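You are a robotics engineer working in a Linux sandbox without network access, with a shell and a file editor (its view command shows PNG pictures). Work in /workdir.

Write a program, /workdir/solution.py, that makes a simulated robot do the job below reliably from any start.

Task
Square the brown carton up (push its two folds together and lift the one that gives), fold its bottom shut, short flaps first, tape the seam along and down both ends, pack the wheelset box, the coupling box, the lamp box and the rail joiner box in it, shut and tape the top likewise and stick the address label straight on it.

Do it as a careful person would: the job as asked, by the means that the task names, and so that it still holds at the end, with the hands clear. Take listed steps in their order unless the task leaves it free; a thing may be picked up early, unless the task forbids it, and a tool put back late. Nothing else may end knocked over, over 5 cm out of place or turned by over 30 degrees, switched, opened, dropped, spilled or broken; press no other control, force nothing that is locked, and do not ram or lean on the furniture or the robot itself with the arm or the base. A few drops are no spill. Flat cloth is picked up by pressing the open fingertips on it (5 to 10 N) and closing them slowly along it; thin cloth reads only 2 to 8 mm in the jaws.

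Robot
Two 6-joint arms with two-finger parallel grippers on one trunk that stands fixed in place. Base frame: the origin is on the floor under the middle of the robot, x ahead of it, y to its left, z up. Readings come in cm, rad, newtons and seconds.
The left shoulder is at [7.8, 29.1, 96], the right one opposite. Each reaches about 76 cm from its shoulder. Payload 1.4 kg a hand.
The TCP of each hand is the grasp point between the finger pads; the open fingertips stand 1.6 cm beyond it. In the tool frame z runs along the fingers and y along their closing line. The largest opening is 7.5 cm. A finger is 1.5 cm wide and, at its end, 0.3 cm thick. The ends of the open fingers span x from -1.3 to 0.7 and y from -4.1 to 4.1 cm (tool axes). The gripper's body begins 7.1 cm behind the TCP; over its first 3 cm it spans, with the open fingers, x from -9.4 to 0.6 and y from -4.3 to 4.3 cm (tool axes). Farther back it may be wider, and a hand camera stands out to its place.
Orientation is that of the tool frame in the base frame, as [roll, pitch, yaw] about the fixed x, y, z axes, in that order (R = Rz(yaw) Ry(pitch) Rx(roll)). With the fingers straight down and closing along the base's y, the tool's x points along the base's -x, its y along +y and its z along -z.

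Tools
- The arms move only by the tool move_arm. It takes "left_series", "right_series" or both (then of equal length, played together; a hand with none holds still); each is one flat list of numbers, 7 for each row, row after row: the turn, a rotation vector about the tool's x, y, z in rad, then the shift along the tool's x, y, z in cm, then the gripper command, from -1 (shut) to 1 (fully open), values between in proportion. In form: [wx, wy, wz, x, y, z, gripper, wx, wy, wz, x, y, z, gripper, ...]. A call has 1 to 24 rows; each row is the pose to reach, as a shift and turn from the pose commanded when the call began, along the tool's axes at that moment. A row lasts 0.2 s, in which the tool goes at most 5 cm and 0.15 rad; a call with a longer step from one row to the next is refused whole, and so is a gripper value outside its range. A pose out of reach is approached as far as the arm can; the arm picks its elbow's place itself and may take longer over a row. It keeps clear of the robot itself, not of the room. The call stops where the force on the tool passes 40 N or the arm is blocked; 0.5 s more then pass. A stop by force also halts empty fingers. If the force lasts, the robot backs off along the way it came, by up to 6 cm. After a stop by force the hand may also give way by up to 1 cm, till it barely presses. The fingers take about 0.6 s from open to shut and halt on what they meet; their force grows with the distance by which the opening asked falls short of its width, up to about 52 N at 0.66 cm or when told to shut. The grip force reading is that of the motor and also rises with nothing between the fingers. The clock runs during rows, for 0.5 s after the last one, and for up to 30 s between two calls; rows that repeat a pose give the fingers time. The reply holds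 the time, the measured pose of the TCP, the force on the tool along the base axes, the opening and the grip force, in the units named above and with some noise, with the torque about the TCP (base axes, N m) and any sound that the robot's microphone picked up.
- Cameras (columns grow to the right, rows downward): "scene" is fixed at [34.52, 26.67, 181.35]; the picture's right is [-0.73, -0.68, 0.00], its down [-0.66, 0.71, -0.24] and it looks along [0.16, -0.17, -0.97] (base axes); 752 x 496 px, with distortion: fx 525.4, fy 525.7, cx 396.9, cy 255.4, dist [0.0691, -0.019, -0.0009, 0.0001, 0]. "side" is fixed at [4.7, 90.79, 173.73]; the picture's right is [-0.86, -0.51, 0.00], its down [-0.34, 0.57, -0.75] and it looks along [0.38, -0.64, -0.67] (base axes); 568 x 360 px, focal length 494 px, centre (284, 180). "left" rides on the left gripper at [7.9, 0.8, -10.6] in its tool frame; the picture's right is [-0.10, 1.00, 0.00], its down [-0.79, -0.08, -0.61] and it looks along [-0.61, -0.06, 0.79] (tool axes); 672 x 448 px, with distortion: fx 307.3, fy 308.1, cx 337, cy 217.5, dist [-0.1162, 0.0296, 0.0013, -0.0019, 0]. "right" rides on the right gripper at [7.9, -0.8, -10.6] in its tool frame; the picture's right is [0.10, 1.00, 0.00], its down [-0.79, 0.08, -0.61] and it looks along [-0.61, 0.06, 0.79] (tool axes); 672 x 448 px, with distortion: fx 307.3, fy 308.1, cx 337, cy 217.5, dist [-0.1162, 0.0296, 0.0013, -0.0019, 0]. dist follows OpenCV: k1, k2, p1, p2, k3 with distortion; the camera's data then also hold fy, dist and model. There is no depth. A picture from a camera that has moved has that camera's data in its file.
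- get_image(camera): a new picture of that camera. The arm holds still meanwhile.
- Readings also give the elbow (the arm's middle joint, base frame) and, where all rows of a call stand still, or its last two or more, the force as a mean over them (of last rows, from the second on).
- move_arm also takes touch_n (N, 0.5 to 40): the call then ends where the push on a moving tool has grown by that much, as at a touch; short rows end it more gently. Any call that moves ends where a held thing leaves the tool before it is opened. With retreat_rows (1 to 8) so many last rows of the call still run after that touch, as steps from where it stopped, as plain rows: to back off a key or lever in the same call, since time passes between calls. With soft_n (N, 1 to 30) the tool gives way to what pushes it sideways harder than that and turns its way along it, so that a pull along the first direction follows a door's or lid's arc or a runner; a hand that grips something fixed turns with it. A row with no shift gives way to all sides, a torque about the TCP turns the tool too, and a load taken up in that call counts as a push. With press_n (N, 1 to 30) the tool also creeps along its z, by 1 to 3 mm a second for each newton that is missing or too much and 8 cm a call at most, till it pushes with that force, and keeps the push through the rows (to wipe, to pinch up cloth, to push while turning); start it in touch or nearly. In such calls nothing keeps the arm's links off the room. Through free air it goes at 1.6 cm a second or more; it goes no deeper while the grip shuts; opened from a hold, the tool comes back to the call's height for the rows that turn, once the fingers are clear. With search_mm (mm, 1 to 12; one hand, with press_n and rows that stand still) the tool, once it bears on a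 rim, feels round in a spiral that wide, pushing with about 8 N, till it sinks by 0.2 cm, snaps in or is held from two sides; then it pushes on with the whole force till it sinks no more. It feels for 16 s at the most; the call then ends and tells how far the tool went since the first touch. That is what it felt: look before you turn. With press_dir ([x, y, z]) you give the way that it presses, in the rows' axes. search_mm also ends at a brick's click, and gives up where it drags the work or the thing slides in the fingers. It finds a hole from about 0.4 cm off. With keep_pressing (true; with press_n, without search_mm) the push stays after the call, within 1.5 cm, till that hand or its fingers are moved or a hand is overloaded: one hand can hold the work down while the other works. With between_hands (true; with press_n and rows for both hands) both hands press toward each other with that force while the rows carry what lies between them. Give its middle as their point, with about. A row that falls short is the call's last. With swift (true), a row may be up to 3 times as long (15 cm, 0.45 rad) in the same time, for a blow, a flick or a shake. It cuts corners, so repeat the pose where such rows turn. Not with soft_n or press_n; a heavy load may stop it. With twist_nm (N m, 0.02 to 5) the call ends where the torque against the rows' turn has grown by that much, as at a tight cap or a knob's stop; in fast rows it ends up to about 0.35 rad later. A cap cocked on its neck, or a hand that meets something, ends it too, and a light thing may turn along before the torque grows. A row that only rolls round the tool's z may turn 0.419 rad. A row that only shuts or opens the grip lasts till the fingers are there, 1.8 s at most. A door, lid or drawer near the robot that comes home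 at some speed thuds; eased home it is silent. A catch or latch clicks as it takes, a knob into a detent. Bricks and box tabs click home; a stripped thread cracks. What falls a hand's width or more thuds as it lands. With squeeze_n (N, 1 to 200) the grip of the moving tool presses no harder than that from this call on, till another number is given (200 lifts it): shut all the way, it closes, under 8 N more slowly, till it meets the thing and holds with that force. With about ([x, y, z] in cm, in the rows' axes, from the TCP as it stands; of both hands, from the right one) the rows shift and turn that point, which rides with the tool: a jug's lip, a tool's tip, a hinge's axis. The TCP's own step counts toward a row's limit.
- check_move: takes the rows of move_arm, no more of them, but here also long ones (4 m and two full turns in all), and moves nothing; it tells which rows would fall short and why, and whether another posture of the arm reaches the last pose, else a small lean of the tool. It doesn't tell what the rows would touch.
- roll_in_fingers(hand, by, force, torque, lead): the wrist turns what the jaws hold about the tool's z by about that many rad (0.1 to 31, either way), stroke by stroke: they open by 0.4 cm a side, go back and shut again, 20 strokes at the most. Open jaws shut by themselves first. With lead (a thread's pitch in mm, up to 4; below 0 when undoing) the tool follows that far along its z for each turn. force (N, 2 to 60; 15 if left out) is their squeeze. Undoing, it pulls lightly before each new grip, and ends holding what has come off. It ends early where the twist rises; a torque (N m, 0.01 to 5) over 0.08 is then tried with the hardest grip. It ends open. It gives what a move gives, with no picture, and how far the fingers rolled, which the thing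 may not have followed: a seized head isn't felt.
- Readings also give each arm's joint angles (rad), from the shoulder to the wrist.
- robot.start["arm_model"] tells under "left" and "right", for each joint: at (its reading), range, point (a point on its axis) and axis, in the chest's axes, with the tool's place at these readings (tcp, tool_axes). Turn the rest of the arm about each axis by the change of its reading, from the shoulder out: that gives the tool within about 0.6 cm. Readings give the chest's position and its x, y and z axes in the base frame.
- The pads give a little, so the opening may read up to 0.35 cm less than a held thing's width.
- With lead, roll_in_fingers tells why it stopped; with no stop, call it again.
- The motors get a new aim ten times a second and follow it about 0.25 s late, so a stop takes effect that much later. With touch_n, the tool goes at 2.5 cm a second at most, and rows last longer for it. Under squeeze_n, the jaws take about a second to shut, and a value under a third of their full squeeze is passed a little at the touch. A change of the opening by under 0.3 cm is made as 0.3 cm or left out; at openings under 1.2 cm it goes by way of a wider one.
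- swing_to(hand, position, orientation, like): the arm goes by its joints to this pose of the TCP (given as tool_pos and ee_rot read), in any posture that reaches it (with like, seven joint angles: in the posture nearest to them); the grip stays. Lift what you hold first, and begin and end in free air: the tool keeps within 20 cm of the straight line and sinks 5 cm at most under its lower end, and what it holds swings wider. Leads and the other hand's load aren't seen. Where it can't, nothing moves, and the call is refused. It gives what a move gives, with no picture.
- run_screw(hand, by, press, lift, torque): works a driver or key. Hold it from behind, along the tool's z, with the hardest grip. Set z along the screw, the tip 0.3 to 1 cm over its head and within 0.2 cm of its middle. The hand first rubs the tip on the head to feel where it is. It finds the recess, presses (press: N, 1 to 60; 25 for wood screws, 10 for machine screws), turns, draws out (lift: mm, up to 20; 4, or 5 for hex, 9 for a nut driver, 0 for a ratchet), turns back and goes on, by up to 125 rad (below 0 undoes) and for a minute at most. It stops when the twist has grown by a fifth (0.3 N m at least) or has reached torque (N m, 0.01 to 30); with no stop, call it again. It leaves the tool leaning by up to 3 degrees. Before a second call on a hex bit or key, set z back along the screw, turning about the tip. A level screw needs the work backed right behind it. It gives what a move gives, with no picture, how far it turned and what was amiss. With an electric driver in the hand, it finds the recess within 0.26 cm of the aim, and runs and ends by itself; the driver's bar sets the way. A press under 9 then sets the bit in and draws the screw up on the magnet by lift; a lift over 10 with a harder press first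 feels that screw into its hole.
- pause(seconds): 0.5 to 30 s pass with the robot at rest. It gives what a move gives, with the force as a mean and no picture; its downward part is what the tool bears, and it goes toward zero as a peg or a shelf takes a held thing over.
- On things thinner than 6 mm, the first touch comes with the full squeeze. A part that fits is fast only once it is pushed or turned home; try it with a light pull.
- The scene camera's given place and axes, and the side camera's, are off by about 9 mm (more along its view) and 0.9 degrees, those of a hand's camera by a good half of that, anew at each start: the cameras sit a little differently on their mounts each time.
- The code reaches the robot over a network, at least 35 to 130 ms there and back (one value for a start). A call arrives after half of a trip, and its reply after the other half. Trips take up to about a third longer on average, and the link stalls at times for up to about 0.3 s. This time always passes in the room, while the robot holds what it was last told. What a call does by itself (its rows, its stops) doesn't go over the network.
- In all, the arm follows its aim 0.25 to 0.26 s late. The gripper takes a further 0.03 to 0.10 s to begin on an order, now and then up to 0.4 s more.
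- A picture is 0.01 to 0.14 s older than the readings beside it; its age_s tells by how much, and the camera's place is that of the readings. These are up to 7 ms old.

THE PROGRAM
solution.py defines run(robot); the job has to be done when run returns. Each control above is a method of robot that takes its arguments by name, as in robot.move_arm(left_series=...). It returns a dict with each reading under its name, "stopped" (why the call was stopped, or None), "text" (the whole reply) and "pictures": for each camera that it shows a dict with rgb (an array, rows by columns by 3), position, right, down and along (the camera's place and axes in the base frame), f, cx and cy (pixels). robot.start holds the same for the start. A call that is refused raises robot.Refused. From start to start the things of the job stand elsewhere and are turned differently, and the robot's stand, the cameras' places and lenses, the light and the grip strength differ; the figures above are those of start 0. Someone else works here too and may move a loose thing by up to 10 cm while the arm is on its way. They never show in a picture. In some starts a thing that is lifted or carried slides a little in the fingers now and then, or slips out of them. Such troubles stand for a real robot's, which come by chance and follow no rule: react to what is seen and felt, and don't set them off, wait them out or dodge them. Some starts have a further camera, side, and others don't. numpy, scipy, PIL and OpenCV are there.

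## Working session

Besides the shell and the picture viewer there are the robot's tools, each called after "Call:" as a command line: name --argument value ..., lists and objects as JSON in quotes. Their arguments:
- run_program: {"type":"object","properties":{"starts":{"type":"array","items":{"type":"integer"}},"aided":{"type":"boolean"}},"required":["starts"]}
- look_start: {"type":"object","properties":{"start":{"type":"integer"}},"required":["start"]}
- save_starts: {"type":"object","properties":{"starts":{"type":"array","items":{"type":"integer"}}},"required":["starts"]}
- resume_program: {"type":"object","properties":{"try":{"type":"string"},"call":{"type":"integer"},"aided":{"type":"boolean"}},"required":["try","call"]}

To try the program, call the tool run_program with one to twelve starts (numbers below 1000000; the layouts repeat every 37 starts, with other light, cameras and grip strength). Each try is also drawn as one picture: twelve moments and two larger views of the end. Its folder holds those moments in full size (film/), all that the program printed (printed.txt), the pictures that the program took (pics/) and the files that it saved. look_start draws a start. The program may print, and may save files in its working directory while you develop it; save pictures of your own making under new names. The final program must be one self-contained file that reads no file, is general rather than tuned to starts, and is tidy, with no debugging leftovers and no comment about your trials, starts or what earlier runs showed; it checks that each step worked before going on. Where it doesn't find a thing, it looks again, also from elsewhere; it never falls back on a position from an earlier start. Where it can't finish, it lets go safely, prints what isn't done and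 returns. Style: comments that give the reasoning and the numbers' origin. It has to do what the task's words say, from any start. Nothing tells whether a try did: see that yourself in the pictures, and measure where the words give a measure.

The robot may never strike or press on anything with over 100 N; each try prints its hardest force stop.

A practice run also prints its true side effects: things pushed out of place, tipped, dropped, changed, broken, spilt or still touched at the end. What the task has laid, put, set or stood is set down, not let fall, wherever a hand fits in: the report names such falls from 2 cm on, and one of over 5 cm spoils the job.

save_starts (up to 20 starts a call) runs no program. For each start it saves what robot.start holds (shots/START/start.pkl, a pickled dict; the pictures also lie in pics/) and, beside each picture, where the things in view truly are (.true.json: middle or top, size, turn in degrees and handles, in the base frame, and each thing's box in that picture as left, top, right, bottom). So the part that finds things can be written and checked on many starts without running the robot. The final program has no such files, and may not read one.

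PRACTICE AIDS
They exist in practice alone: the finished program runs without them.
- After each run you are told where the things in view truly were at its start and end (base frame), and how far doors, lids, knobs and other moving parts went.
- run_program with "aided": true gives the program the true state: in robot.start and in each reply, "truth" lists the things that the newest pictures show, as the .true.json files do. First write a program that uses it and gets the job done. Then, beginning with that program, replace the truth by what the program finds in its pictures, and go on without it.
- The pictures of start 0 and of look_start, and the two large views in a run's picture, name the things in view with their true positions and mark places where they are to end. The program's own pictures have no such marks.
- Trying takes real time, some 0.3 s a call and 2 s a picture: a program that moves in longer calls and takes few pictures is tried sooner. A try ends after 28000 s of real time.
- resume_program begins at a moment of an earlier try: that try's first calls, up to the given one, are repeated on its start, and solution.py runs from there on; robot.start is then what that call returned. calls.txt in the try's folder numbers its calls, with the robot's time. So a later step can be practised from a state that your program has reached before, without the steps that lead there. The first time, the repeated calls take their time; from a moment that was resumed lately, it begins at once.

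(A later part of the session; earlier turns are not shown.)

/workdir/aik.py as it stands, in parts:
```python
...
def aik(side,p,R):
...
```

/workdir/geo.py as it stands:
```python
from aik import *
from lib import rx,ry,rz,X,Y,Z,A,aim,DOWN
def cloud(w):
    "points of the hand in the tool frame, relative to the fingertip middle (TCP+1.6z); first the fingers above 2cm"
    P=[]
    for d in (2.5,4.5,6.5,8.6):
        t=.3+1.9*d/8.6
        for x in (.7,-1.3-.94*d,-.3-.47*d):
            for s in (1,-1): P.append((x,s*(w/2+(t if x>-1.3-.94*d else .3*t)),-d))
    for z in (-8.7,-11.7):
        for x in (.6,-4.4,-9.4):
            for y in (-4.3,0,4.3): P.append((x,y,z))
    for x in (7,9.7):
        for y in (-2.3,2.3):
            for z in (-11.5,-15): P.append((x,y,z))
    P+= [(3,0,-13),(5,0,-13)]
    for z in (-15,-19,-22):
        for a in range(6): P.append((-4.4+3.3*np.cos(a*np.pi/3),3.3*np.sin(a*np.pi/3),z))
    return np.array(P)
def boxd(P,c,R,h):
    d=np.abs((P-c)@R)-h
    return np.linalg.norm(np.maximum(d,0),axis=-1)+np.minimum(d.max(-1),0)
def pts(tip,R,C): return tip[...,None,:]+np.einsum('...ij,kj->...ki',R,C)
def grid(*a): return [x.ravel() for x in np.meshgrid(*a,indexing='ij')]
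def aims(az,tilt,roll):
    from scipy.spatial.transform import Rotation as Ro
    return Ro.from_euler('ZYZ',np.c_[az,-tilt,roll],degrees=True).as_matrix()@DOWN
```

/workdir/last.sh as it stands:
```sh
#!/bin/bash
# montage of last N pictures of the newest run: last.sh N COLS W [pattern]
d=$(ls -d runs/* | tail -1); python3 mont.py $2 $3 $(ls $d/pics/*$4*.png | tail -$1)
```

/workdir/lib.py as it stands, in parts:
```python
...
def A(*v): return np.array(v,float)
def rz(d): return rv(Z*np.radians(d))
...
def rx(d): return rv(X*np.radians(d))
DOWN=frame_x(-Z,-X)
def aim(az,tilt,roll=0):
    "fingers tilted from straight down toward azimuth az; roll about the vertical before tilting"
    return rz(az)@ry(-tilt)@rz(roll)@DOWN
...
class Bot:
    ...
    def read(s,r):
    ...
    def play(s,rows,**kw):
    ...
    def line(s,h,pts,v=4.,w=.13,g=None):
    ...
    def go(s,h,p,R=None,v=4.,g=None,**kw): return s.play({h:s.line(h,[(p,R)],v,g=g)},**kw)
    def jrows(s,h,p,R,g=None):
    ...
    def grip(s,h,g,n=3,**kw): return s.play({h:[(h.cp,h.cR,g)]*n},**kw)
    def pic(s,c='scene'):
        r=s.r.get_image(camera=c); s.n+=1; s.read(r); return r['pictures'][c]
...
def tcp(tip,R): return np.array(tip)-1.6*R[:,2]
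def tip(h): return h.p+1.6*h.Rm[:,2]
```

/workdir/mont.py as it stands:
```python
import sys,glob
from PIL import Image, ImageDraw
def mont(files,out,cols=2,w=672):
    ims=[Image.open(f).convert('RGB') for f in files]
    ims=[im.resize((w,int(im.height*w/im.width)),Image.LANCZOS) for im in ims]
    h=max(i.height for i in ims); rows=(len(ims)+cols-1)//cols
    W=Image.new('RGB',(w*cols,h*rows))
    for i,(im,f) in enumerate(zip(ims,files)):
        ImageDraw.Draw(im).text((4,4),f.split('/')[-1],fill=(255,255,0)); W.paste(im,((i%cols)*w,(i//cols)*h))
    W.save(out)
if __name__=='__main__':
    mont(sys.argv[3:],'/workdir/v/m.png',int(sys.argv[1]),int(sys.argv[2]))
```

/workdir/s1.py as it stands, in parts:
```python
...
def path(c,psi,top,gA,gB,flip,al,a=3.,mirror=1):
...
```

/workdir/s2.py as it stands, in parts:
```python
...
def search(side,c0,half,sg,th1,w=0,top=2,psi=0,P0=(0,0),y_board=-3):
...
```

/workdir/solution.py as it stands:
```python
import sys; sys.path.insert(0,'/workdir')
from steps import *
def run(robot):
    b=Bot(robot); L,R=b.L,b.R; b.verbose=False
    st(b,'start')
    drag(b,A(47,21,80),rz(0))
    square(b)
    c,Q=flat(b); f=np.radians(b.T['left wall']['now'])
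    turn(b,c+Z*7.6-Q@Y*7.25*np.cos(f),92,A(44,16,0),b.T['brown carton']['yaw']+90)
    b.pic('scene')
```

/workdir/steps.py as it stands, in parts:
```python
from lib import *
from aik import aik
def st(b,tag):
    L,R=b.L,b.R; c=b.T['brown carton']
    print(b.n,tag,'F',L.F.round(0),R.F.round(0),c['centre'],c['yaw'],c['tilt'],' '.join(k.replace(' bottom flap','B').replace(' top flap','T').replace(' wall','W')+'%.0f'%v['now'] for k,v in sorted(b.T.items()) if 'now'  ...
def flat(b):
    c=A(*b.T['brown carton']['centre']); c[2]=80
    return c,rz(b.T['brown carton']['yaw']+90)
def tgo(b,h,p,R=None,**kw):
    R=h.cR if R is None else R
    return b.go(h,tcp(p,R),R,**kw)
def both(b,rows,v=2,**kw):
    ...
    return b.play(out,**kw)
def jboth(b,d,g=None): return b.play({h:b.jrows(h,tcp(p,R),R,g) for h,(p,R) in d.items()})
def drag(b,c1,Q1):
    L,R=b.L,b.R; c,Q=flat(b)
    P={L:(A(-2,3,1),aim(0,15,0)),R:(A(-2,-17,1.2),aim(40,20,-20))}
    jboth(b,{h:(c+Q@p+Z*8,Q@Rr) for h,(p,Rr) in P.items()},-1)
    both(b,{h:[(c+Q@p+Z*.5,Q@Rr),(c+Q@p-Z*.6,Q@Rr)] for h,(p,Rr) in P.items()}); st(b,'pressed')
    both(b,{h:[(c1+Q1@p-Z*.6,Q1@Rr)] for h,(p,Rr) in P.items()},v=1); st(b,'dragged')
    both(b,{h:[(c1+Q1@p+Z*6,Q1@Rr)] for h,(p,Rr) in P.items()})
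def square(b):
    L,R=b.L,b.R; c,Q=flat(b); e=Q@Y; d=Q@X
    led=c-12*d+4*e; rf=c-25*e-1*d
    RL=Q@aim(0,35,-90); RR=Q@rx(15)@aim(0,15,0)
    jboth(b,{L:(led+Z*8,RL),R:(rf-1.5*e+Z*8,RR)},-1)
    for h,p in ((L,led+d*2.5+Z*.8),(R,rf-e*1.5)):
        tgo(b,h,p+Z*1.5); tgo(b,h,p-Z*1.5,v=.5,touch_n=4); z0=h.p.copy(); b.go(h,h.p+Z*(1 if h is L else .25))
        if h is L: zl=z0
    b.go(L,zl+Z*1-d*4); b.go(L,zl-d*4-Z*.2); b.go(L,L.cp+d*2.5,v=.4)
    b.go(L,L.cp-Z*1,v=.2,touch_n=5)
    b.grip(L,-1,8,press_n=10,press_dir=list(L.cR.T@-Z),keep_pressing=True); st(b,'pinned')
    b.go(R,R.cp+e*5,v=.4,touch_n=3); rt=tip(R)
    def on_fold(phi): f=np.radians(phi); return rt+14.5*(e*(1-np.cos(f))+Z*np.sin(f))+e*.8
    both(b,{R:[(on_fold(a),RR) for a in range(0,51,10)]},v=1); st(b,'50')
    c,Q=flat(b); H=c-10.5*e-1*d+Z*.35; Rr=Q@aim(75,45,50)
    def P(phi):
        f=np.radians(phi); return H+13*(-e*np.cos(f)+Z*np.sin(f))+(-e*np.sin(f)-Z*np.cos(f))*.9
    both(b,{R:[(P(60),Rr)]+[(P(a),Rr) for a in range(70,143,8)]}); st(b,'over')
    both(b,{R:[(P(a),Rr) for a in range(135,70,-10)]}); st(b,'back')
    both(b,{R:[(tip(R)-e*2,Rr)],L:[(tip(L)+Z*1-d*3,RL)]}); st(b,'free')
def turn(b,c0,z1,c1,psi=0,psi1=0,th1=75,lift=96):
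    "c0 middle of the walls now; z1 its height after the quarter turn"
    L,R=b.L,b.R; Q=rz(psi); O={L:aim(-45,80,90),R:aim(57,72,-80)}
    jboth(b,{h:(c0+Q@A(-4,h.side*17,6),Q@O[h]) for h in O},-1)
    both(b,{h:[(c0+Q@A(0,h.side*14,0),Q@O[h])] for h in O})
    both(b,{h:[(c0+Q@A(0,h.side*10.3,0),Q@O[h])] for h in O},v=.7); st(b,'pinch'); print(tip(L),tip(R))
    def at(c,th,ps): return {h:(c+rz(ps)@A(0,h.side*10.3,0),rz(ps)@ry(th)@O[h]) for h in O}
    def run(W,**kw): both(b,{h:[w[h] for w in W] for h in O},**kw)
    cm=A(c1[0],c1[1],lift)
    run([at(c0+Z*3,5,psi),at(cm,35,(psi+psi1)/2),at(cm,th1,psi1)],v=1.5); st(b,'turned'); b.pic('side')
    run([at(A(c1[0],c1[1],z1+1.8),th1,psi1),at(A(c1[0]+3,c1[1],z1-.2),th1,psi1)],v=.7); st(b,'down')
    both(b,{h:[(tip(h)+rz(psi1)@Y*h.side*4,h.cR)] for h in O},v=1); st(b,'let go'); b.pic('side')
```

View /workdir/v/a.png

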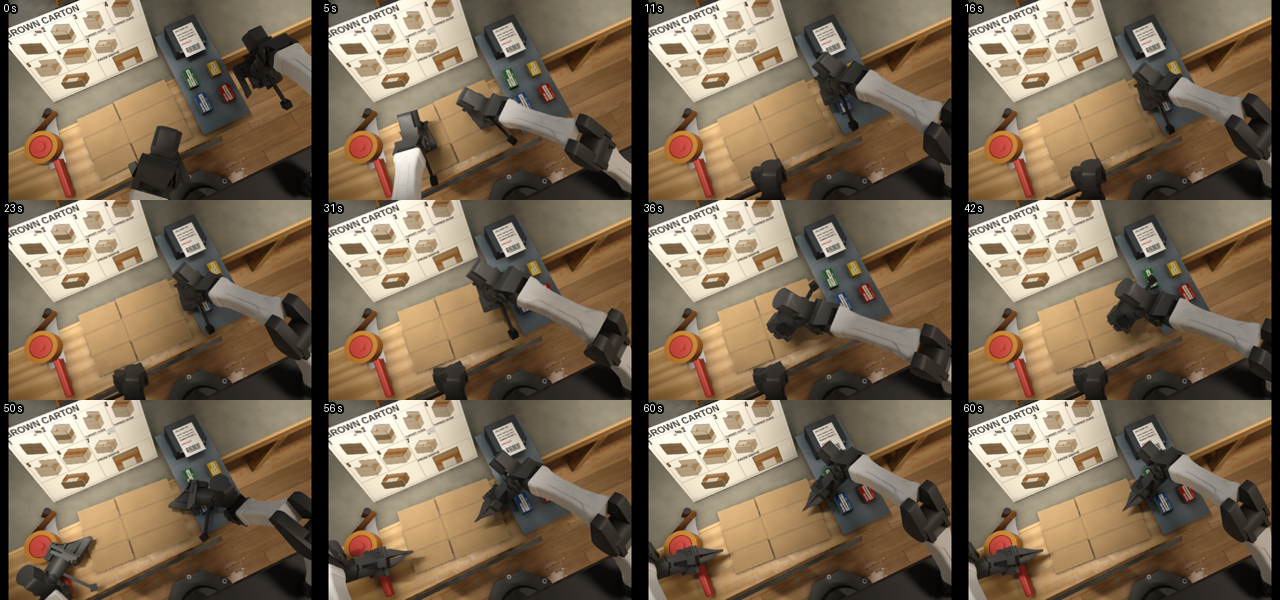

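```bash
cd /workdir
python3 - <<'EOF'
s=open('steps.py').read()
s=s.replace("from aik import aik\n","from aik import aik\nfrom geo import cloud,boxd,pts,aims,grid\nclass Fail(Exception): pass\n")
s=s.replace("def jboth(b,d,g=None): return b.play({h:b.jrows(h,tcp(p,R),R,g) for h,(p,R) in d.items()})",
'''def obstacles(b):
    T=b.T; O=[(A(100,0,60),np.eye(3),A(72,200,20)),(A(78,15,100),np.eye(3),A(8,25,20))]
    for n in ('wheelset box','coupling box','lamp box','rail joiner box','address label'):
        if n in T: O.append((A(*T[n]['centre']),rz(T[n]['yaw']),A(*T[n]['size'])/2))
    return O+list(b.mem.get('obs',{}).values())
def clearance(b,h,rows):
    P=pts(np.array([p+1.6*R[:,2] for p,R,g in rows]),np.array([R for p,R,g in rows]),np.r_[cloud(max(h.w,3.75*(rows[0][2]+1))),[[0,0,0]]])
    return np.min([boxd(P,*o).min(-1) for o in obstacles(b)],0)
def route(b,h,p,R,g):
    best=None; p=tcp(p,R); p0,R0=h.cp,h.cR; g=h.g if g is None else g
    for u0,u1 in sorted([(a,c) for a in (0,4,8,13,18) for c in (0,4,8,13,18)],key=sum):
        a,c=p0+Z*u0,p+Z*u1
        if (u0 and aik(h.side,a,R0)[1]<0) or (u1 and aik(h.side,c,R)[1]<0): continue
        rows=b.line(h,[(a,R0)],g=g); h.cp=a; rows+=b.jrows(h,c,R,g); h.cp,h.cR=c,R; rows+=b.line(h,[(p,R)],g=g); h.cp,h.cR=p0,R0
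        cl=clearance(b,h,rows); need=min(2.5,cl[0]-.3,cl[-1]-.3); sc=cl.min()-need
        if best is None or sc>best[0]: best=(sc,rows)
        if sc>=0: break
    if best[0]<0: print('   route tight',h.name,best[0])
    return best[1]
def jboth(b,d,g=None):
    r=b.play({h:route(b,h,p,R,g) for h,(p,R) in d.items()})
    if r['stopped']: raise Fail('travel')
def obs(b,n,c,R,half): b.mem.setdefault('obs',{})[n]=(A(*c),R,A(*half))
def gun_obs(b):
    g=b.T['red tape gun']; obs(b,'gun',g['centre'],rz(g['yaw']),A(*g['size'])/2)
def park_gun(b):
    L,R=b.L,b.R; b.pic('scene')
    jboth(b,{L:(A(40,42,95),aim(0,15,0))},1); b.pic('left')
    g=b.T['red tape gun']; H=A(*g['handles'][0]); G=rz(g['yaw']); b.mem['home']=(H,G)
    b.go(L,H+Z*6,G@DOWN); b.go(L,H-Z*.5); b.grip(L,-1)
    P=A(46,46,82.5); b.go(L,P,rz(101)@DOWN); b.grip(L,1); b.go(L,P+Z*8); b.pic('left'); gun_obs(b)''')
i=s.index("    b.grip(L,-1,8,press_n=10"); j=s.index("    c,Q=flat(b); H=")
s=s[:i]+'''    pin=L.p-Z*.9; b.go(L,pin,v=.4); st(b,'pinned')
    b.go(R,R.cp+e*5,v=.4,touch_n=3); rt=tip(R)
    b.go(L,pin,RL,v=.4); st(b,'pinned')
    def on_fold(phi): f=np.radians(phi); return rt+14.5*(e*(1-np.cos(f))+Z*np.sin(f))+e*1.
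    both(b,{R:[(on_fold(a),RR) for a in range(0,11,10)]},v=.6); st(b,'10')
    both(b,{R:[(on_fold(a),RR) for a in range(20,51,10)]},v=1); st(b,'50')
    if b.T['left wall']['now']<30: raise Fail('shut')
'''+s[j:]
s=s.replace("rf=c-25*e-1*d","rf=c-25*e-3.3*d").replace("RL=Q@aim(0,35,-90)","RL=Q@aim(0,30,-90)")
s=s.replace("    jboth(b,{h:(c0+Q@A(-4","    obs(b,'carton',c0,Q,(12,11,12 if c0[2]>90 else 7.6))\n    jboth(b,{h:(c0+Q@A(-4")
open('steps.py','w').write(s)
s=open('solution.py').read()
s=s.replace("    drag(b,A(47,21,80),rz(0))\n","    park_gun(b)\n")
open('solution.py','w').write(s)
EOF
```

```text
(no output)
```

Call:
run_program --starts '[31]' --aided true

```text
start 31: the program crashed; ended at 43 s after 27 calls; force stops 0; side effects: none; picture: runs/025_start31/film.png
truly, at the start (base frame, cm): brown carton middle [48.0, 20.5, 80.2], turned -90.0 degrees; wheelset box middle [45.0, -12.7, 83.1], turned 0.0 degrees; brown carton inside top [44.0, 20.5, 87.6], turned -90.0 degrees; coupling box middle [44.9, -22.1, 82.6], turned 2.0 degrees; lamp box middle [55.3, -12.7, 82.8], turned -2.0 degrees; rail joiner box middle [55.0, -22.1, 82.7], turned -2.0 degrees; address label middle [67.0, -17.5, 88.9], turned -90.0 degrees; spares board middle [56.0, -17.5, 80.7], turned -90.0 degrees; brown carton back bottom flap middle [39.7, 6.0, 81.1], turned to 0.0 degrees (shut 90.0, open 0.0); brown carton right bottom flap middle [40.1, 2.7, 80.4], turned to -0.0 degrees (shut 90.0, open 0.0); brown carton front bottom flap middle [39.7, 20.5, 80.2], turned to 0.0 degrees (shut 90.0, open 0.0); brown carton left bottom flap middle [40.1, 23.8, 80.8], turned to 0.0 degrees (shut 90.0, open 0.0); brown carton back wall middle [48.0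, 6.0, 81.1], turned to 178.0 degrees (shut 90.0, open 0.0); label feeder middle [69.6, -17.5, 85.1], turned -90.0 degrees; brown carton right wall middle [48.0, 2.7, 80.4], turned to 2.0 degrees (shut 90.0, open 0.0); brown carton left wall middle [48.0, 23.8, 80.8], turned to 2.0 degrees (shut 90.0, open 0.0)
truly, at the end (base frame, cm): brown carton middle [49.4, 20.2, 80.2], turned -95.0 degrees; wheelset box middle [45.0, -12.7, 83.1], turned 0.0 degrees; brown carton inside top [45.5, 20.6, 87.6], turned -95.0 degrees; coupling box middle [44.9, -22.1, 82.6], turned 2.0 degrees; lamp box middle [55.3, -12.7, 82.8], turned -2.0 degrees; rail joiner box middle [55.0, -22.1, 82.7], turned -2.0 degrees; address label middle [67.0, -17.5, 88.9], turned -90.0 degrees; brown carton left bottom flap middle [41.9, 24.1, 80.8], turned to 0.4 degrees (shut 90.0, open 0.0); brown carton front bottom flap middle [41.2, 20.9, 80.2], turned to -0.0 degrees (shut 90.0, open 0.0); brown carton left wall middle [49.7, 23.5, 80.8], turned to 2.0 degrees (shut 90.0, open 0.0); brown carton back wall middle [48.3, 5.8, 81.1], turned to 178.0 degrees (shut 90.0, open 0.0); brown carton back bottom flap middle [40.0, 6.5, 81.1], turned to 0.0 degrees (shut 90.0, open 0.0); brown carton back top flap middle [56.5, 5.1, 81.1], turned to 0.0 degrees (shut 90.0, open 0.0); brown carton left top flap middle [57.5, 22.9, 80.8], turned to 0.0 degrees (shut 90.0, open 0.0); brown carton front top flap middle [57.7, 19.6, 80.2], turned to 0.0 degrees (shut 90.0, open 0.0); spares board middle [56.0, -17.5, 80.7], turned -90.0 degrees
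truly, parts that move: brown carton back bottom flap turns from 90 (shut) to 0 (open) degrees: 0 at the start, 0 to 0 on the way, 0 at the end; brown carton right bottom flap turns from 90 (shut) to 0 (open) degrees: -0 at the start, -0 to -0 on the way, -0 at the end; brown carton front bottom flap turns from 90 (shut) to 0 (open) degrees: 0 at the start, -0.1 to 0 on the way, -0 at the end; brown carton left bottom flap turns from 90 (shut) to 0 (open) degrees: 0 at the start, 0 to 0.5 on the way, 0.4 at the end; brown carton back wall turns from 90 (shut) to 0 (open) degrees: 178 at the start, 178 to 178 on the way, 178 at the end; brown carton right wall turns from 90 (shut) to 0 (open) degrees: 2 at the start, 2 to 2 on the way, 2 at the end; brown carton left wall turns from 90 (shut) to 0 (open) degrees: 2 at the start, 2 to 2 on the way, 2 at the end; brown carton left top flap turns from 90 (shut) to 0 (open) degrees: 0 at the start, 0 to 0 on the way, 0 at the end
0 start F [ 0.  0. -0.] [ 0. -1. -0.] [48.0, 20.5, 80.2] -90.0 0 leftW2 rightW2
   stopped stopped in row 5 (left hand): the force on the tool changed by as much as w
   stopped stopped in row 5 (right hand): the force on the tool changed by as much as 
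   stopped stopped in row 2 (left hand): the force on the tool changed by as much as w
23 pinned F [-3. -0. 10.] [ 0. -1. -1.] [49.1, 19.8, 80.2] -94.0 0 leftW2 rightW2
   stopped stopped in row 6 (right hand): the force on the tool changed by as much as 
25 pinned F [-4. -1.  8.] [ 1. -1.  1.] [49.2, 19.8, 80.2] -94.0 0 leftW2 rightW2
26 10 F [-0. -1.  1.] [-0. -0. -1.] [49.4, 20.2, 80.2] -95.0 0 leftW2 rightW2
27 50 F [-2. -1.  5.] [-1. -1. -1.] [49.4, 20.2, 80.2] -95.0 0 leftW2 rightW2
Traceback (most recent call last):
  File "solution.py", line 7, in run
    square(b)
    ~~~~~~^^^
  File "/workdir/steps.py", line 79, in square
    if b.T['left wall']['now']<30: raise Fail('shut')
                                   ^^^^^^^^^^^^^^^^^^
steps.Fail: shut
```

```bash
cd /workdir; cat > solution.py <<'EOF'
import sys; sys.path.insert(0,'/workdir')
from steps import *
def run(robot):
    b=Bot(robot); L,R=b.L,b.R; b.verbose=True
    c,Q=flat(b); e=Q@Y
    b.pic('left'); b.pic('right')
    print(tip(L),tip(R),L.p-L.cp)
    for dv in (e*.5,e*.5,Z*.5,Z*.5,Z*1):
        b.play({R:[(R.cp+dv,R.cR,-1)]*2,L:[(L.cp,L.cR,-1)]}); st(b,'')
        if dv[2]==0 or dv[2]==1: b.pic('right')
    b.pic('left')
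EOF
```

```text
(no output)
```

Call:
resume_program --try "025_start31" --call 25 --aided true

```text
start 31: the program ran to its end; ended at 44 s after 11 calls; force stops 0; side effects: none; picture: runs/026_start31/film.png
truly, at the start (base frame, cm): brown carton middle [48.0, 20.5, 80.2], turned -90.0 degrees; wheelset box middle [45.0, -12.7, 83.1], turned 0.0 degrees; brown carton inside top [44.0, 20.5, 87.6], turned -90.0 degrees; coupling box middle [44.9, -22.1, 82.6], turned 2.0 degrees; lamp box middle [55.3, -12.7, 82.8], turned -2.0 degrees; rail joiner box middle [55.0, -22.1, 82.7], turned -2.0 degrees; address label middle [67.0, -17.5, 88.9], turned -90.0 degrees; spares board middle [56.0, -17.5, 80.7], turned -90.0 degrees; brown carton back bottom flap middle [39.7, 6.0, 81.1], turned to 0.0 degrees (shut 90.0, open 0.0); brown carton right bottom flap middle [40.1, 2.7, 80.4], turned to -0.0 degrees (shut 90.0, open 0.0); brown carton front bottom flap middle [39.7, 20.5, 80.2], turned to 0.0 degrees (shut 90.0, open 0.0); brown carton left bottom flap middle [40.1, 23.8, 80.8], turned to 0.0 degrees (shut 90.0, open 0.0); brown carton back wall middle [48.0, 6.0, 81.1], turned to 178.0 degrees (shut 90.0, open 0.0); label feeder middle [69.6, -17.5, 85.1], turned -90.0 degrees; brown carton right wall middle [48.0, 2.7, 80.4], turned to 2.0 degrees (shut 90.0, open 0.0); brown carton left wall middle [48.0, 23.8, 80.8], turned to 2.0 degrees (shut 90.0, open 0.0)
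truly, at the end (base frame, cm): brown carton middle [49.4, 20.0, 80.2], turned -94.0 degrees; wheelset box middle [45.0, -12.7, 83.1], turned 0.0 degrees; brown carton inside top [45.4, 20.3, 87.6], turned -94.0 degrees; coupling box middle [44.9, -22.1, 82.6], turned 2.0 degrees; lamp box middle [55.3, -12.7, 82.8], turned -2.0 degrees; rail joiner box middle [55.0, -22.1, 82.7], turned -2.0 degrees; address label middle [67.0, -17.5, 88.9], turned -90.0 degrees; brown carton left bottom flap middle [41.8, 23.9, 80.8], turned to 0.5 degrees (shut 90.0, open 0.0); brown carton front bottom flap middle [41.1, 20.7, 80.2], turned to -0.1 degrees (shut 90.0, open 0.0); brown carton right wall middle [48.1, 2.3, 80.4], turned to 2.0 degrees (shut 90.0, open 0.0); brown carton right bottom flap middle [40.2, 2.9, 80.4], turned to -0.0 degrees (shut 90.0, open 0.0); brown carton back wall middle [48.3, 5.6, 81.1], turned to 178.0 degrees (shut 90.0, open 0.0); brown carton back bottom flap middle [40.1, 6.2, 81.1], turned to 0.0 degrees (shut 90.0, open 0.0); brown carton left wall middle [49.6, 23.3, 80.8], turned to 2.0 degrees (shut 90.0, open 0.0); brown carton back top flap middle [56.6, 5.0, 81.1], turned to 0.0 degrees (shut 90.0, open 0.0); spares board middle [56.0, -17.5, 80.7], turned -90.0 degrees
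truly, parts that move: brown carton back bottom flap turns from 90 (shut) to 0 (open) degrees: 0 at the start, 0 to 0 on the way, 0 at the end; brown carton right bottom flap turns from 90 (shut) to 0 (open) degrees: -0 at the start, -0 to -0 on the way, -0 at the end; brown carton front bottom flap turns from 90 (shut) to 0 (open) degrees: 0 at the start, -0.1 to 0 on the way, -0.1 at the end; brown carton left bottom flap turns from 90 (shut) to 0 (open) degrees: 0 at the start, 0 to 0.5 on the way, 0.5 at the end; brown carton back wall turns from 90 (shut) to 0 (open) degrees: 178 at the start, 178 to 178 on the way, 178 at the end; brown carton right wall turns from 90 (shut) to 0 (open) degrees: 2 at the start, 2 to 2 on the way, 2 at the end; brown carton left wall turns from 90 (shut) to 0 (open) degrees: 2 at the start, 2 to 2 on the way, 2 at the end; brown carton left top flap turns from 90 (shut) to 0 (open) degrees: 0 at the start, 0 to 0 on the way, 0 at the end
[37.94 24.73 80.59] [44.55 -4.67 80.55] [0.74 0.01 0.63]
#28 t39.6 r cmd[44.16 -4.53 82.04] err[-0.01 -0.27  0.08] [-0.3 -0.1  0.1] F[-0.5 -1.7 -1. ] w0.0 gf46.5
#28 t39.6 l cmd[36.35 24.71 81.31] err[0.75 0.01 0.64] [ 0.3 -2.2  0.5] F[-3.5  0.1  8. ] w0.0 gf46.3
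28  F [-4.  0.  8.] [-0. -2. -1.] [49.3, 19.8, 80.2] -94.0 0 leftW2 rightW2
#30 t40.8 r cmd[44.2  -4.03 82.04] err[-0.08 -0.69  0.03] [-1.3 -0.1  0.1] F[-0.3 -4.4  1.8] w0.0 gf46.5
#30 t40.8 l cmd[36.35 24.71 81.31] err[0.76 0.02 0.64] [ 0.3 -2.2  0.5] F[-3.8  0.   7.3] w0.0 gf45.8
30  F [-4.  0.  7.] [-0. -4.  2.] [49.3, 19.8, 80.2] -94.0 0 leftW2 rightW2
#32 t42.0 r cmd[44.2  -4.03 82.54] err[ 0.05 -0.65 -0.16] [-1.3 -0.1  0.1] F[ 1.4 -1.9 -1.2] w0.0 gf46.1
#32 t42.0 l cmd[36.35 24.71 81.31] err[0.76 0.02 0.64] [ 0.3 -2.2  0.5] F[-3.1 -0.1  8.8] w0.0 gf46.1
32  F [-3. -0.  9.] [ 1. -2. -1.] [49.3, 19.8, 80.4] -94.0 1 leftW2 rightW2
#33 t43.1 r cmd[44.2  -4.03 83.04] err[-0.04 -0.64 -0.14] [-1.4  0.   0. ] F[ 0.  -1.  -1.4] w0.0 gf45.6
#33 t43.1 l cmd[36.35 24.71 81.31] err[0.77 0.02 0.64] [ 0.3 -2.2  0.5] F[-2.   0.1  6.3] w0.0 gf45.8
33  F [-2.  0.  6.] [ 0. -1. -1.] [49.3, 19.9, 80.2] -94.0 0 leftW2 rightW2
#34 t44.1 r cmd[44.2  -4.03 84.04] err[ 0.15 -0.13 -0.07] [-0.1 -0.4  0.2] F[ 0.   0.2 -0.9] w0.0 gf46.0
#34 t44.1 l cmd[36.35 24.71 81.31] err[ 0.17 -0.09  0.12] [-0.1 -0.2 -0.1] F[-0.4  0.   1.4] w0.0 gf46.2
34  F [-0.  0.  1.] [ 0.  0. -1.] [49.4, 20.0, 80.2] -94.0 0 leftW2 rightW2
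```

```bash
cd /workdir; ./last.sh 6 3 500
```

```text
(no output)
```

View /workdir/v/m.png

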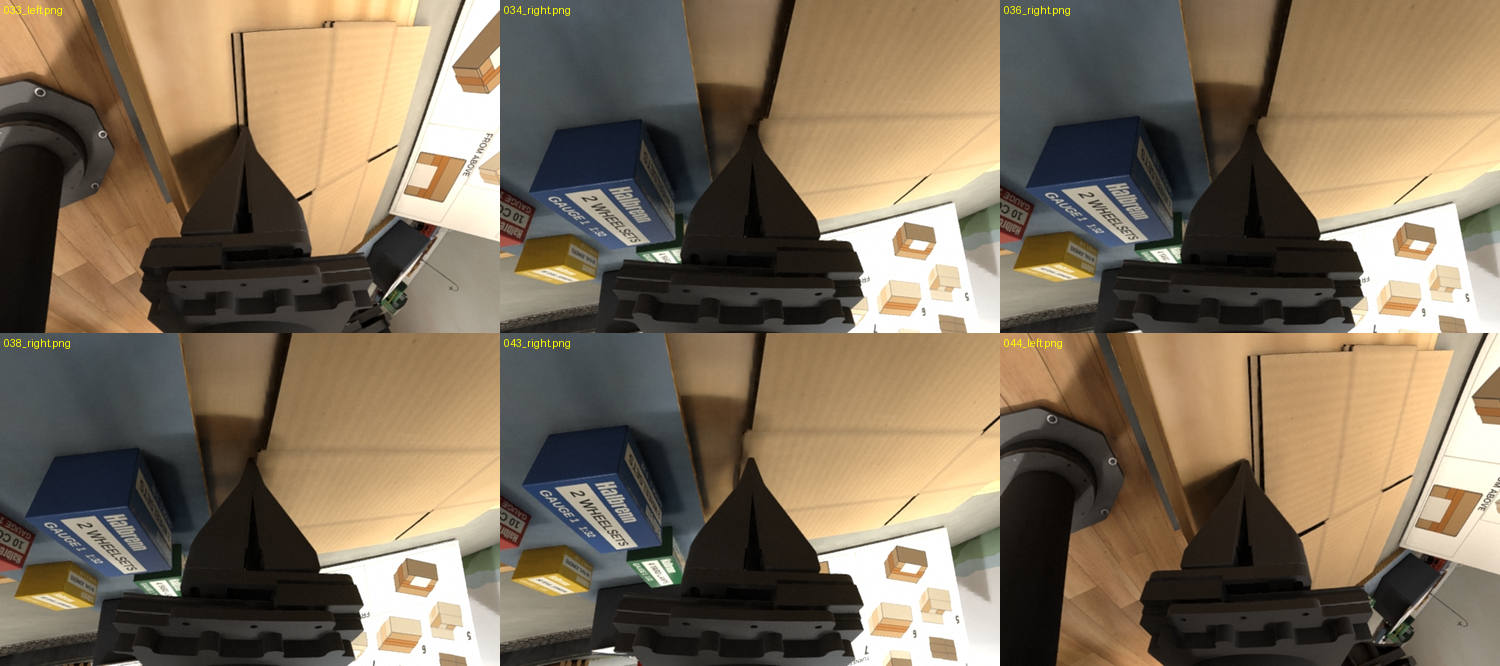

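```bash
cd /workdir; python3 - <<'EOF'
s=open('steps.py').read()
i=s.index("def square(b):"); j=s.index("    b.go(R,R.cp+e*5,v=.4,touch_n=3)")
s=s[:i]+'''def square(b):
    L,R=b.L,b.R; c,Q=flat(b); e=Q@Y; d=Q@X
    led=c-11.6*d-1.5*e; hold=c-9*e
    RL=Q@aim(0,35,-90); RH=Q@aim(55,35,0); RR=Q@rx(15)@aim(0,15,0)
    jboth(b,{L:(led+d*2.5+Z*3,RL),R:(hold+Z*3,RH)},-1)
    top={}
    for h,p in ((L,led+d*2.5),(R,hold)):
        tgo(b,h,p-Z*.5,v=.5,touch_n=4); top[h]=tip(h); tgo(b,h,top[h]+Z*1)
    print(top[L],top[R])
    a=top[L]-d*4-Z*.65
    both(b,{L:[(a+Z*1.6,RL),(a,RL)]}); a=a+d*2.2; tgo(b,L,a,v=.4); st(b,'at edge')
    tgo(b,R,top[R]-Z*.8,RH,v=.5)
    R2=Q@aim(0,55,-90)
    both(b,{L:[(a+d*.7,RL)]},v=.3); st(b,'push'); b.pic('left')
    both(b,{L:[(a+d*1.3+Z*2.3,R2)]},v=.4); st(b,'lifted'); b.pic('left')
    both(b,{L:[(a+d*2.6+Z*1.8,R2),(a+d*2.8+Z*.2,R2)]},v=.4); st(b,'in'); b.pic('left')
    RL=Q@aim(0,45,-90)
    both(b,{L:[(a+d*2.4+Z*.1,RL)],R:[(top[R]+Z*4,RH)]},v=.6)
    c,Q=flat(b); rf=c-25*Q@Y-3.3*Q@X
    both(b,{R:[(rf-1.5*e+Z*7,RR),(rf-1.5*e+Z*1.5,RR)]},v=3)
    tgo(b,R,rf-1.5*e-Z,v=.5,touch_n=4); b.go(R,R.p+Z*.25)
    pin=tcp(a+d*1.6-Z*1.3,RL); b.go(L,pin,RL,v=.4); st(b,'pinned'); b.pic('left')
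'''+s[j:]
open('steps.py','w').write(s)
EOF
cat > solution.py <<'EOF'
import sys; sys.path.insert(0,'/workdir')
from steps import *
def run(robot):
    b=Bot(robot); L,R=b.L,b.R; b.verbose=False
    square(b)
    c,Q=flat(b); f=np.radians(b.T['left wall']['now'])
    turn(b,c+Z*7.6-Q@Y*7.25*np.cos(f),92,A(44,16,0),b.T['brown carton']['yaw']+90)
    b.pic('scene')
EOF
cat runs/025*/calls.txt | head -13 | tr '\n' ';'
```

```text
1 0.1 s get_image;2 3.2 s move_arm;3 3.3 s get_image;4 4.6 s move_arm;5 5.7 s move_arm;6 7.3 s move_arm;7 10.8 s move_arm;8 12.5 s move_arm;9 13.9 s move_arm;10 14.0 s get_image;11 20.3 s move_arm;12 21.8 s move_arm;13 22.8 s move_arm;
```

Call:
resume_program --try "025_start31" --call 9 --aided true

```text
start 31: the program crashed; ended at 55 s after 25 calls; force stops 0; side effects: carton front bottom is still touched; picture: runs/027_start31/film.png
truly, at the start (base frame, cm): brown carton middle [48.0, 20.5, 80.2], turned -90.0 degrees; wheelset box middle [45.0, -12.7, 83.1], turned 0.0 degrees; brown carton inside top [44.0, 20.5, 87.6], turned -90.0 degrees; coupling box middle [44.9, -22.1, 82.6], turned 2.0 degrees; lamp box middle [55.3, -12.7, 82.8], turned -2.0 degrees; rail joiner box middle [55.0, -22.1, 82.7], turned -2.0 degrees; address label middle [67.0, -17.5, 88.9], turned -90.0 degrees; spares board middle [56.0, -17.5, 80.7], turned -90.0 degrees; brown carton back bottom flap middle [39.7, 6.0, 81.1], turned to 0.0 degrees (shut 90.0, open 0.0); brown carton right bottom flap middle [40.1, 2.7, 80.4], turned to -0.0 degrees (shut 90.0, open 0.0); brown carton front bottom flap middle [39.7, 20.5, 80.2], turned to 0.0 degrees (shut 90.0, open 0.0); brown carton left bottom flap middle [40.1, 23.8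, 80.8], turned to 0.0 degrees (shut 90.0, open 0.0); brown carton back wall middle [48.0, 6.0, 81.1], turned to 178.0 degrees (shut 90.0, open 0.0); label feeder middle [69.6, -17.5, 85.1], turned -90.0 degrees; brown carton right wall middle [48.0, 2.7, 80.4], turned to 2.0 degrees (shut 90.0, open 0.0); brown carton left wall middle [48.0, 23.8, 80.8], turned to 2.0 degrees (shut 90.0, open 0.0)
truly, at the end (base frame, cm): brown carton middle [51.4, 19.8, 80.2], turned -98.0 degrees; wheelset box middle [45.0, -12.7, 83.1], turned 0.0 degrees; brown carton inside top [47.4, 20.4, 87.6], turned -98.0 degrees; coupling box middle [44.9, -22.1, 82.6], turned 2.0 degrees; lamp box middle [55.3, -12.7, 82.8], turned -2.0 degrees; rail joiner box middle [55.0, -22.1, 82.7], turned -2.0 degrees; address label middle [67.0, -17.5, 88.9], turned -90.0 degrees; brown carton front bottom flap middle [43.2, 21.0, 80.2], turned to -0.0 degrees (shut 90.0, open 0.0); brown carton left bottom flap middle [44.0, 24.2, 80.9], turned to -1.3 degrees (shut 90.0, open 0.0); brown carton back bottom flap middle [41.2, 6.6, 81.1], turned to 0.0 degrees (shut 90.0, open 0.0); brown carton left wall middle [51.8, 23.1, 80.8], turned to 2.0 degrees (shut 90.0, open 0.0); brown carton back wall middle [49.4, 5.5, 81.1], turned to 178.0 degrees (shut 90.0, open 0.0); brown carton back top flap middle [57.6, 4.4, 81.1], turned to 0.0 degrees (shut 90.0, open 0.0); brown carton front top flap middle [59.5, 18.7, 80.2], turned to 0.3 degrees (shut 90.0, open 0.0); brown carton left top flap middle [59.6, 22.0, 80.8], turned to 0.0 degrees (shut 90.0, open 0.0); spares board middle [56.0, -17.5, 80.7], turned -90.0 degrees
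truly, parts that move: brown carton back bottom flap turns from 90 (shut) to 0 (open) degrees: 0 at the start, 0 to 0 on the way, 0 at the end; brown carton right bottom flap turns from 90 (shut) to 0 (open) degrees: -0 at the start, -0 to -0 on the way, -0 at the end; brown carton front bottom flap turns from 90 (shut) to 0 (open) degrees: 0 at the start, 0 to 0 on the way, -0 at the end; brown carton left bottom flap turns from 90 (shut) to 0 (open) degrees: 0 at the start, -10.1 to 0.4 on the way, -1.3 at the end; brown carton back wall turns from 90 (shut) to 0 (open) degrees: 178 at the start, 178 to 178 on the way, 178 at the end; brown carton right wall turns from 90 (shut) to 0 (open) degrees: 2 at the start, 2 to 2 on the way, 2 at the end; brown carton left wall turns from 90 (shut) to 0 (open) degrees: 2 at the start, 2 to 2 on the way, 2 at the end; brown carton left top flap turns from 90 (shut) to 0 (open) degrees: 0 at the start, 0 to 0 on the way, 0 at the end
   stopped stopped in row 7 (left hand): the force on the tool changed by as much as w
   stopped stopped in row 4 (right hand): the force on the tool changed by as much as 
[38.98 19.16 81.13] [48.11 11.66 82.46]
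17 at edge F [-1.  1. -0.] [-0.  0.  0.] [48.9, 20.4, 80.2] -92.0 0 leftW2 rightW2
19 push F [-2.  1.  1.] [-2. -2.  6.] [49.2, 20.6, 80.2] -93.0 0 leftW2 rightW2
21 lifted F [-1.  0. -0.] [-2. -2.  5.] [49.5, 20.7, 80.5] -94.0 2 leftB-10 leftW2 rightW2
23 in F [-1.  0.  0.] [ 0. -1.  3.] [51.2, 20.1, 80.2] -98.0 0 leftW2 rightW2
   stopped stopped in row 4 (right hand): the force on the tool changed by as much as 
29 pinned F [-0.  1.  5.] [ 0.  0. -1.] [51.3, 19.9, 80.2] -98.0 0 leftW2 rightW2
   stopped stopped in row 4 (right hand): the force on the tool changed by as much as 
32 pinned F [ 1. -1.  4.] [ 0.  1. -1.] [51.4, 19.8, 80.2] -98.0 0 leftW2 rightW2
33 10 F [-0.  0.  4.] [-0. -1. -0.] [51.4, 19.8, 80.2] -98.0 0 leftW2 rightW2
34 50 F [ 0. -0.  4.] [-1. -1. -1.] [51.4, 19.8, 80.2] -98.0 0 leftW2 rightW2
Traceback (most recent call last):
  File "solution.py", line 5, in run
    square(b)
    ~~~~~~^^^
  File "/workdir/steps.py", line 90, in square
    if b.T['left wall']['now']<30: raise Fail('shut')
                                   ^^^^^^^^^^^^^^^^^^
steps.Fail: shut
```

```bash
cd /workdir; ls; wc -l *.py
```

```text
__pycache__
aik.py
geo.py
kin.py
last.sh
lib.py
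model.pkl
mont.py
pics
runs
s1.py
s2.py
shots
solution.py
start0
states
steps.py
tab.py
tab2.py
util.py
v
   27 aik.py
   27 geo.py
   45 kin.py
  109 lib.py
   12 mont.py
   23 s1.py
   21 s2.py
    8 solution.py
  109 steps.py
   13 tab.py
   13 tab2.py
   46 util.py
  453 total
```

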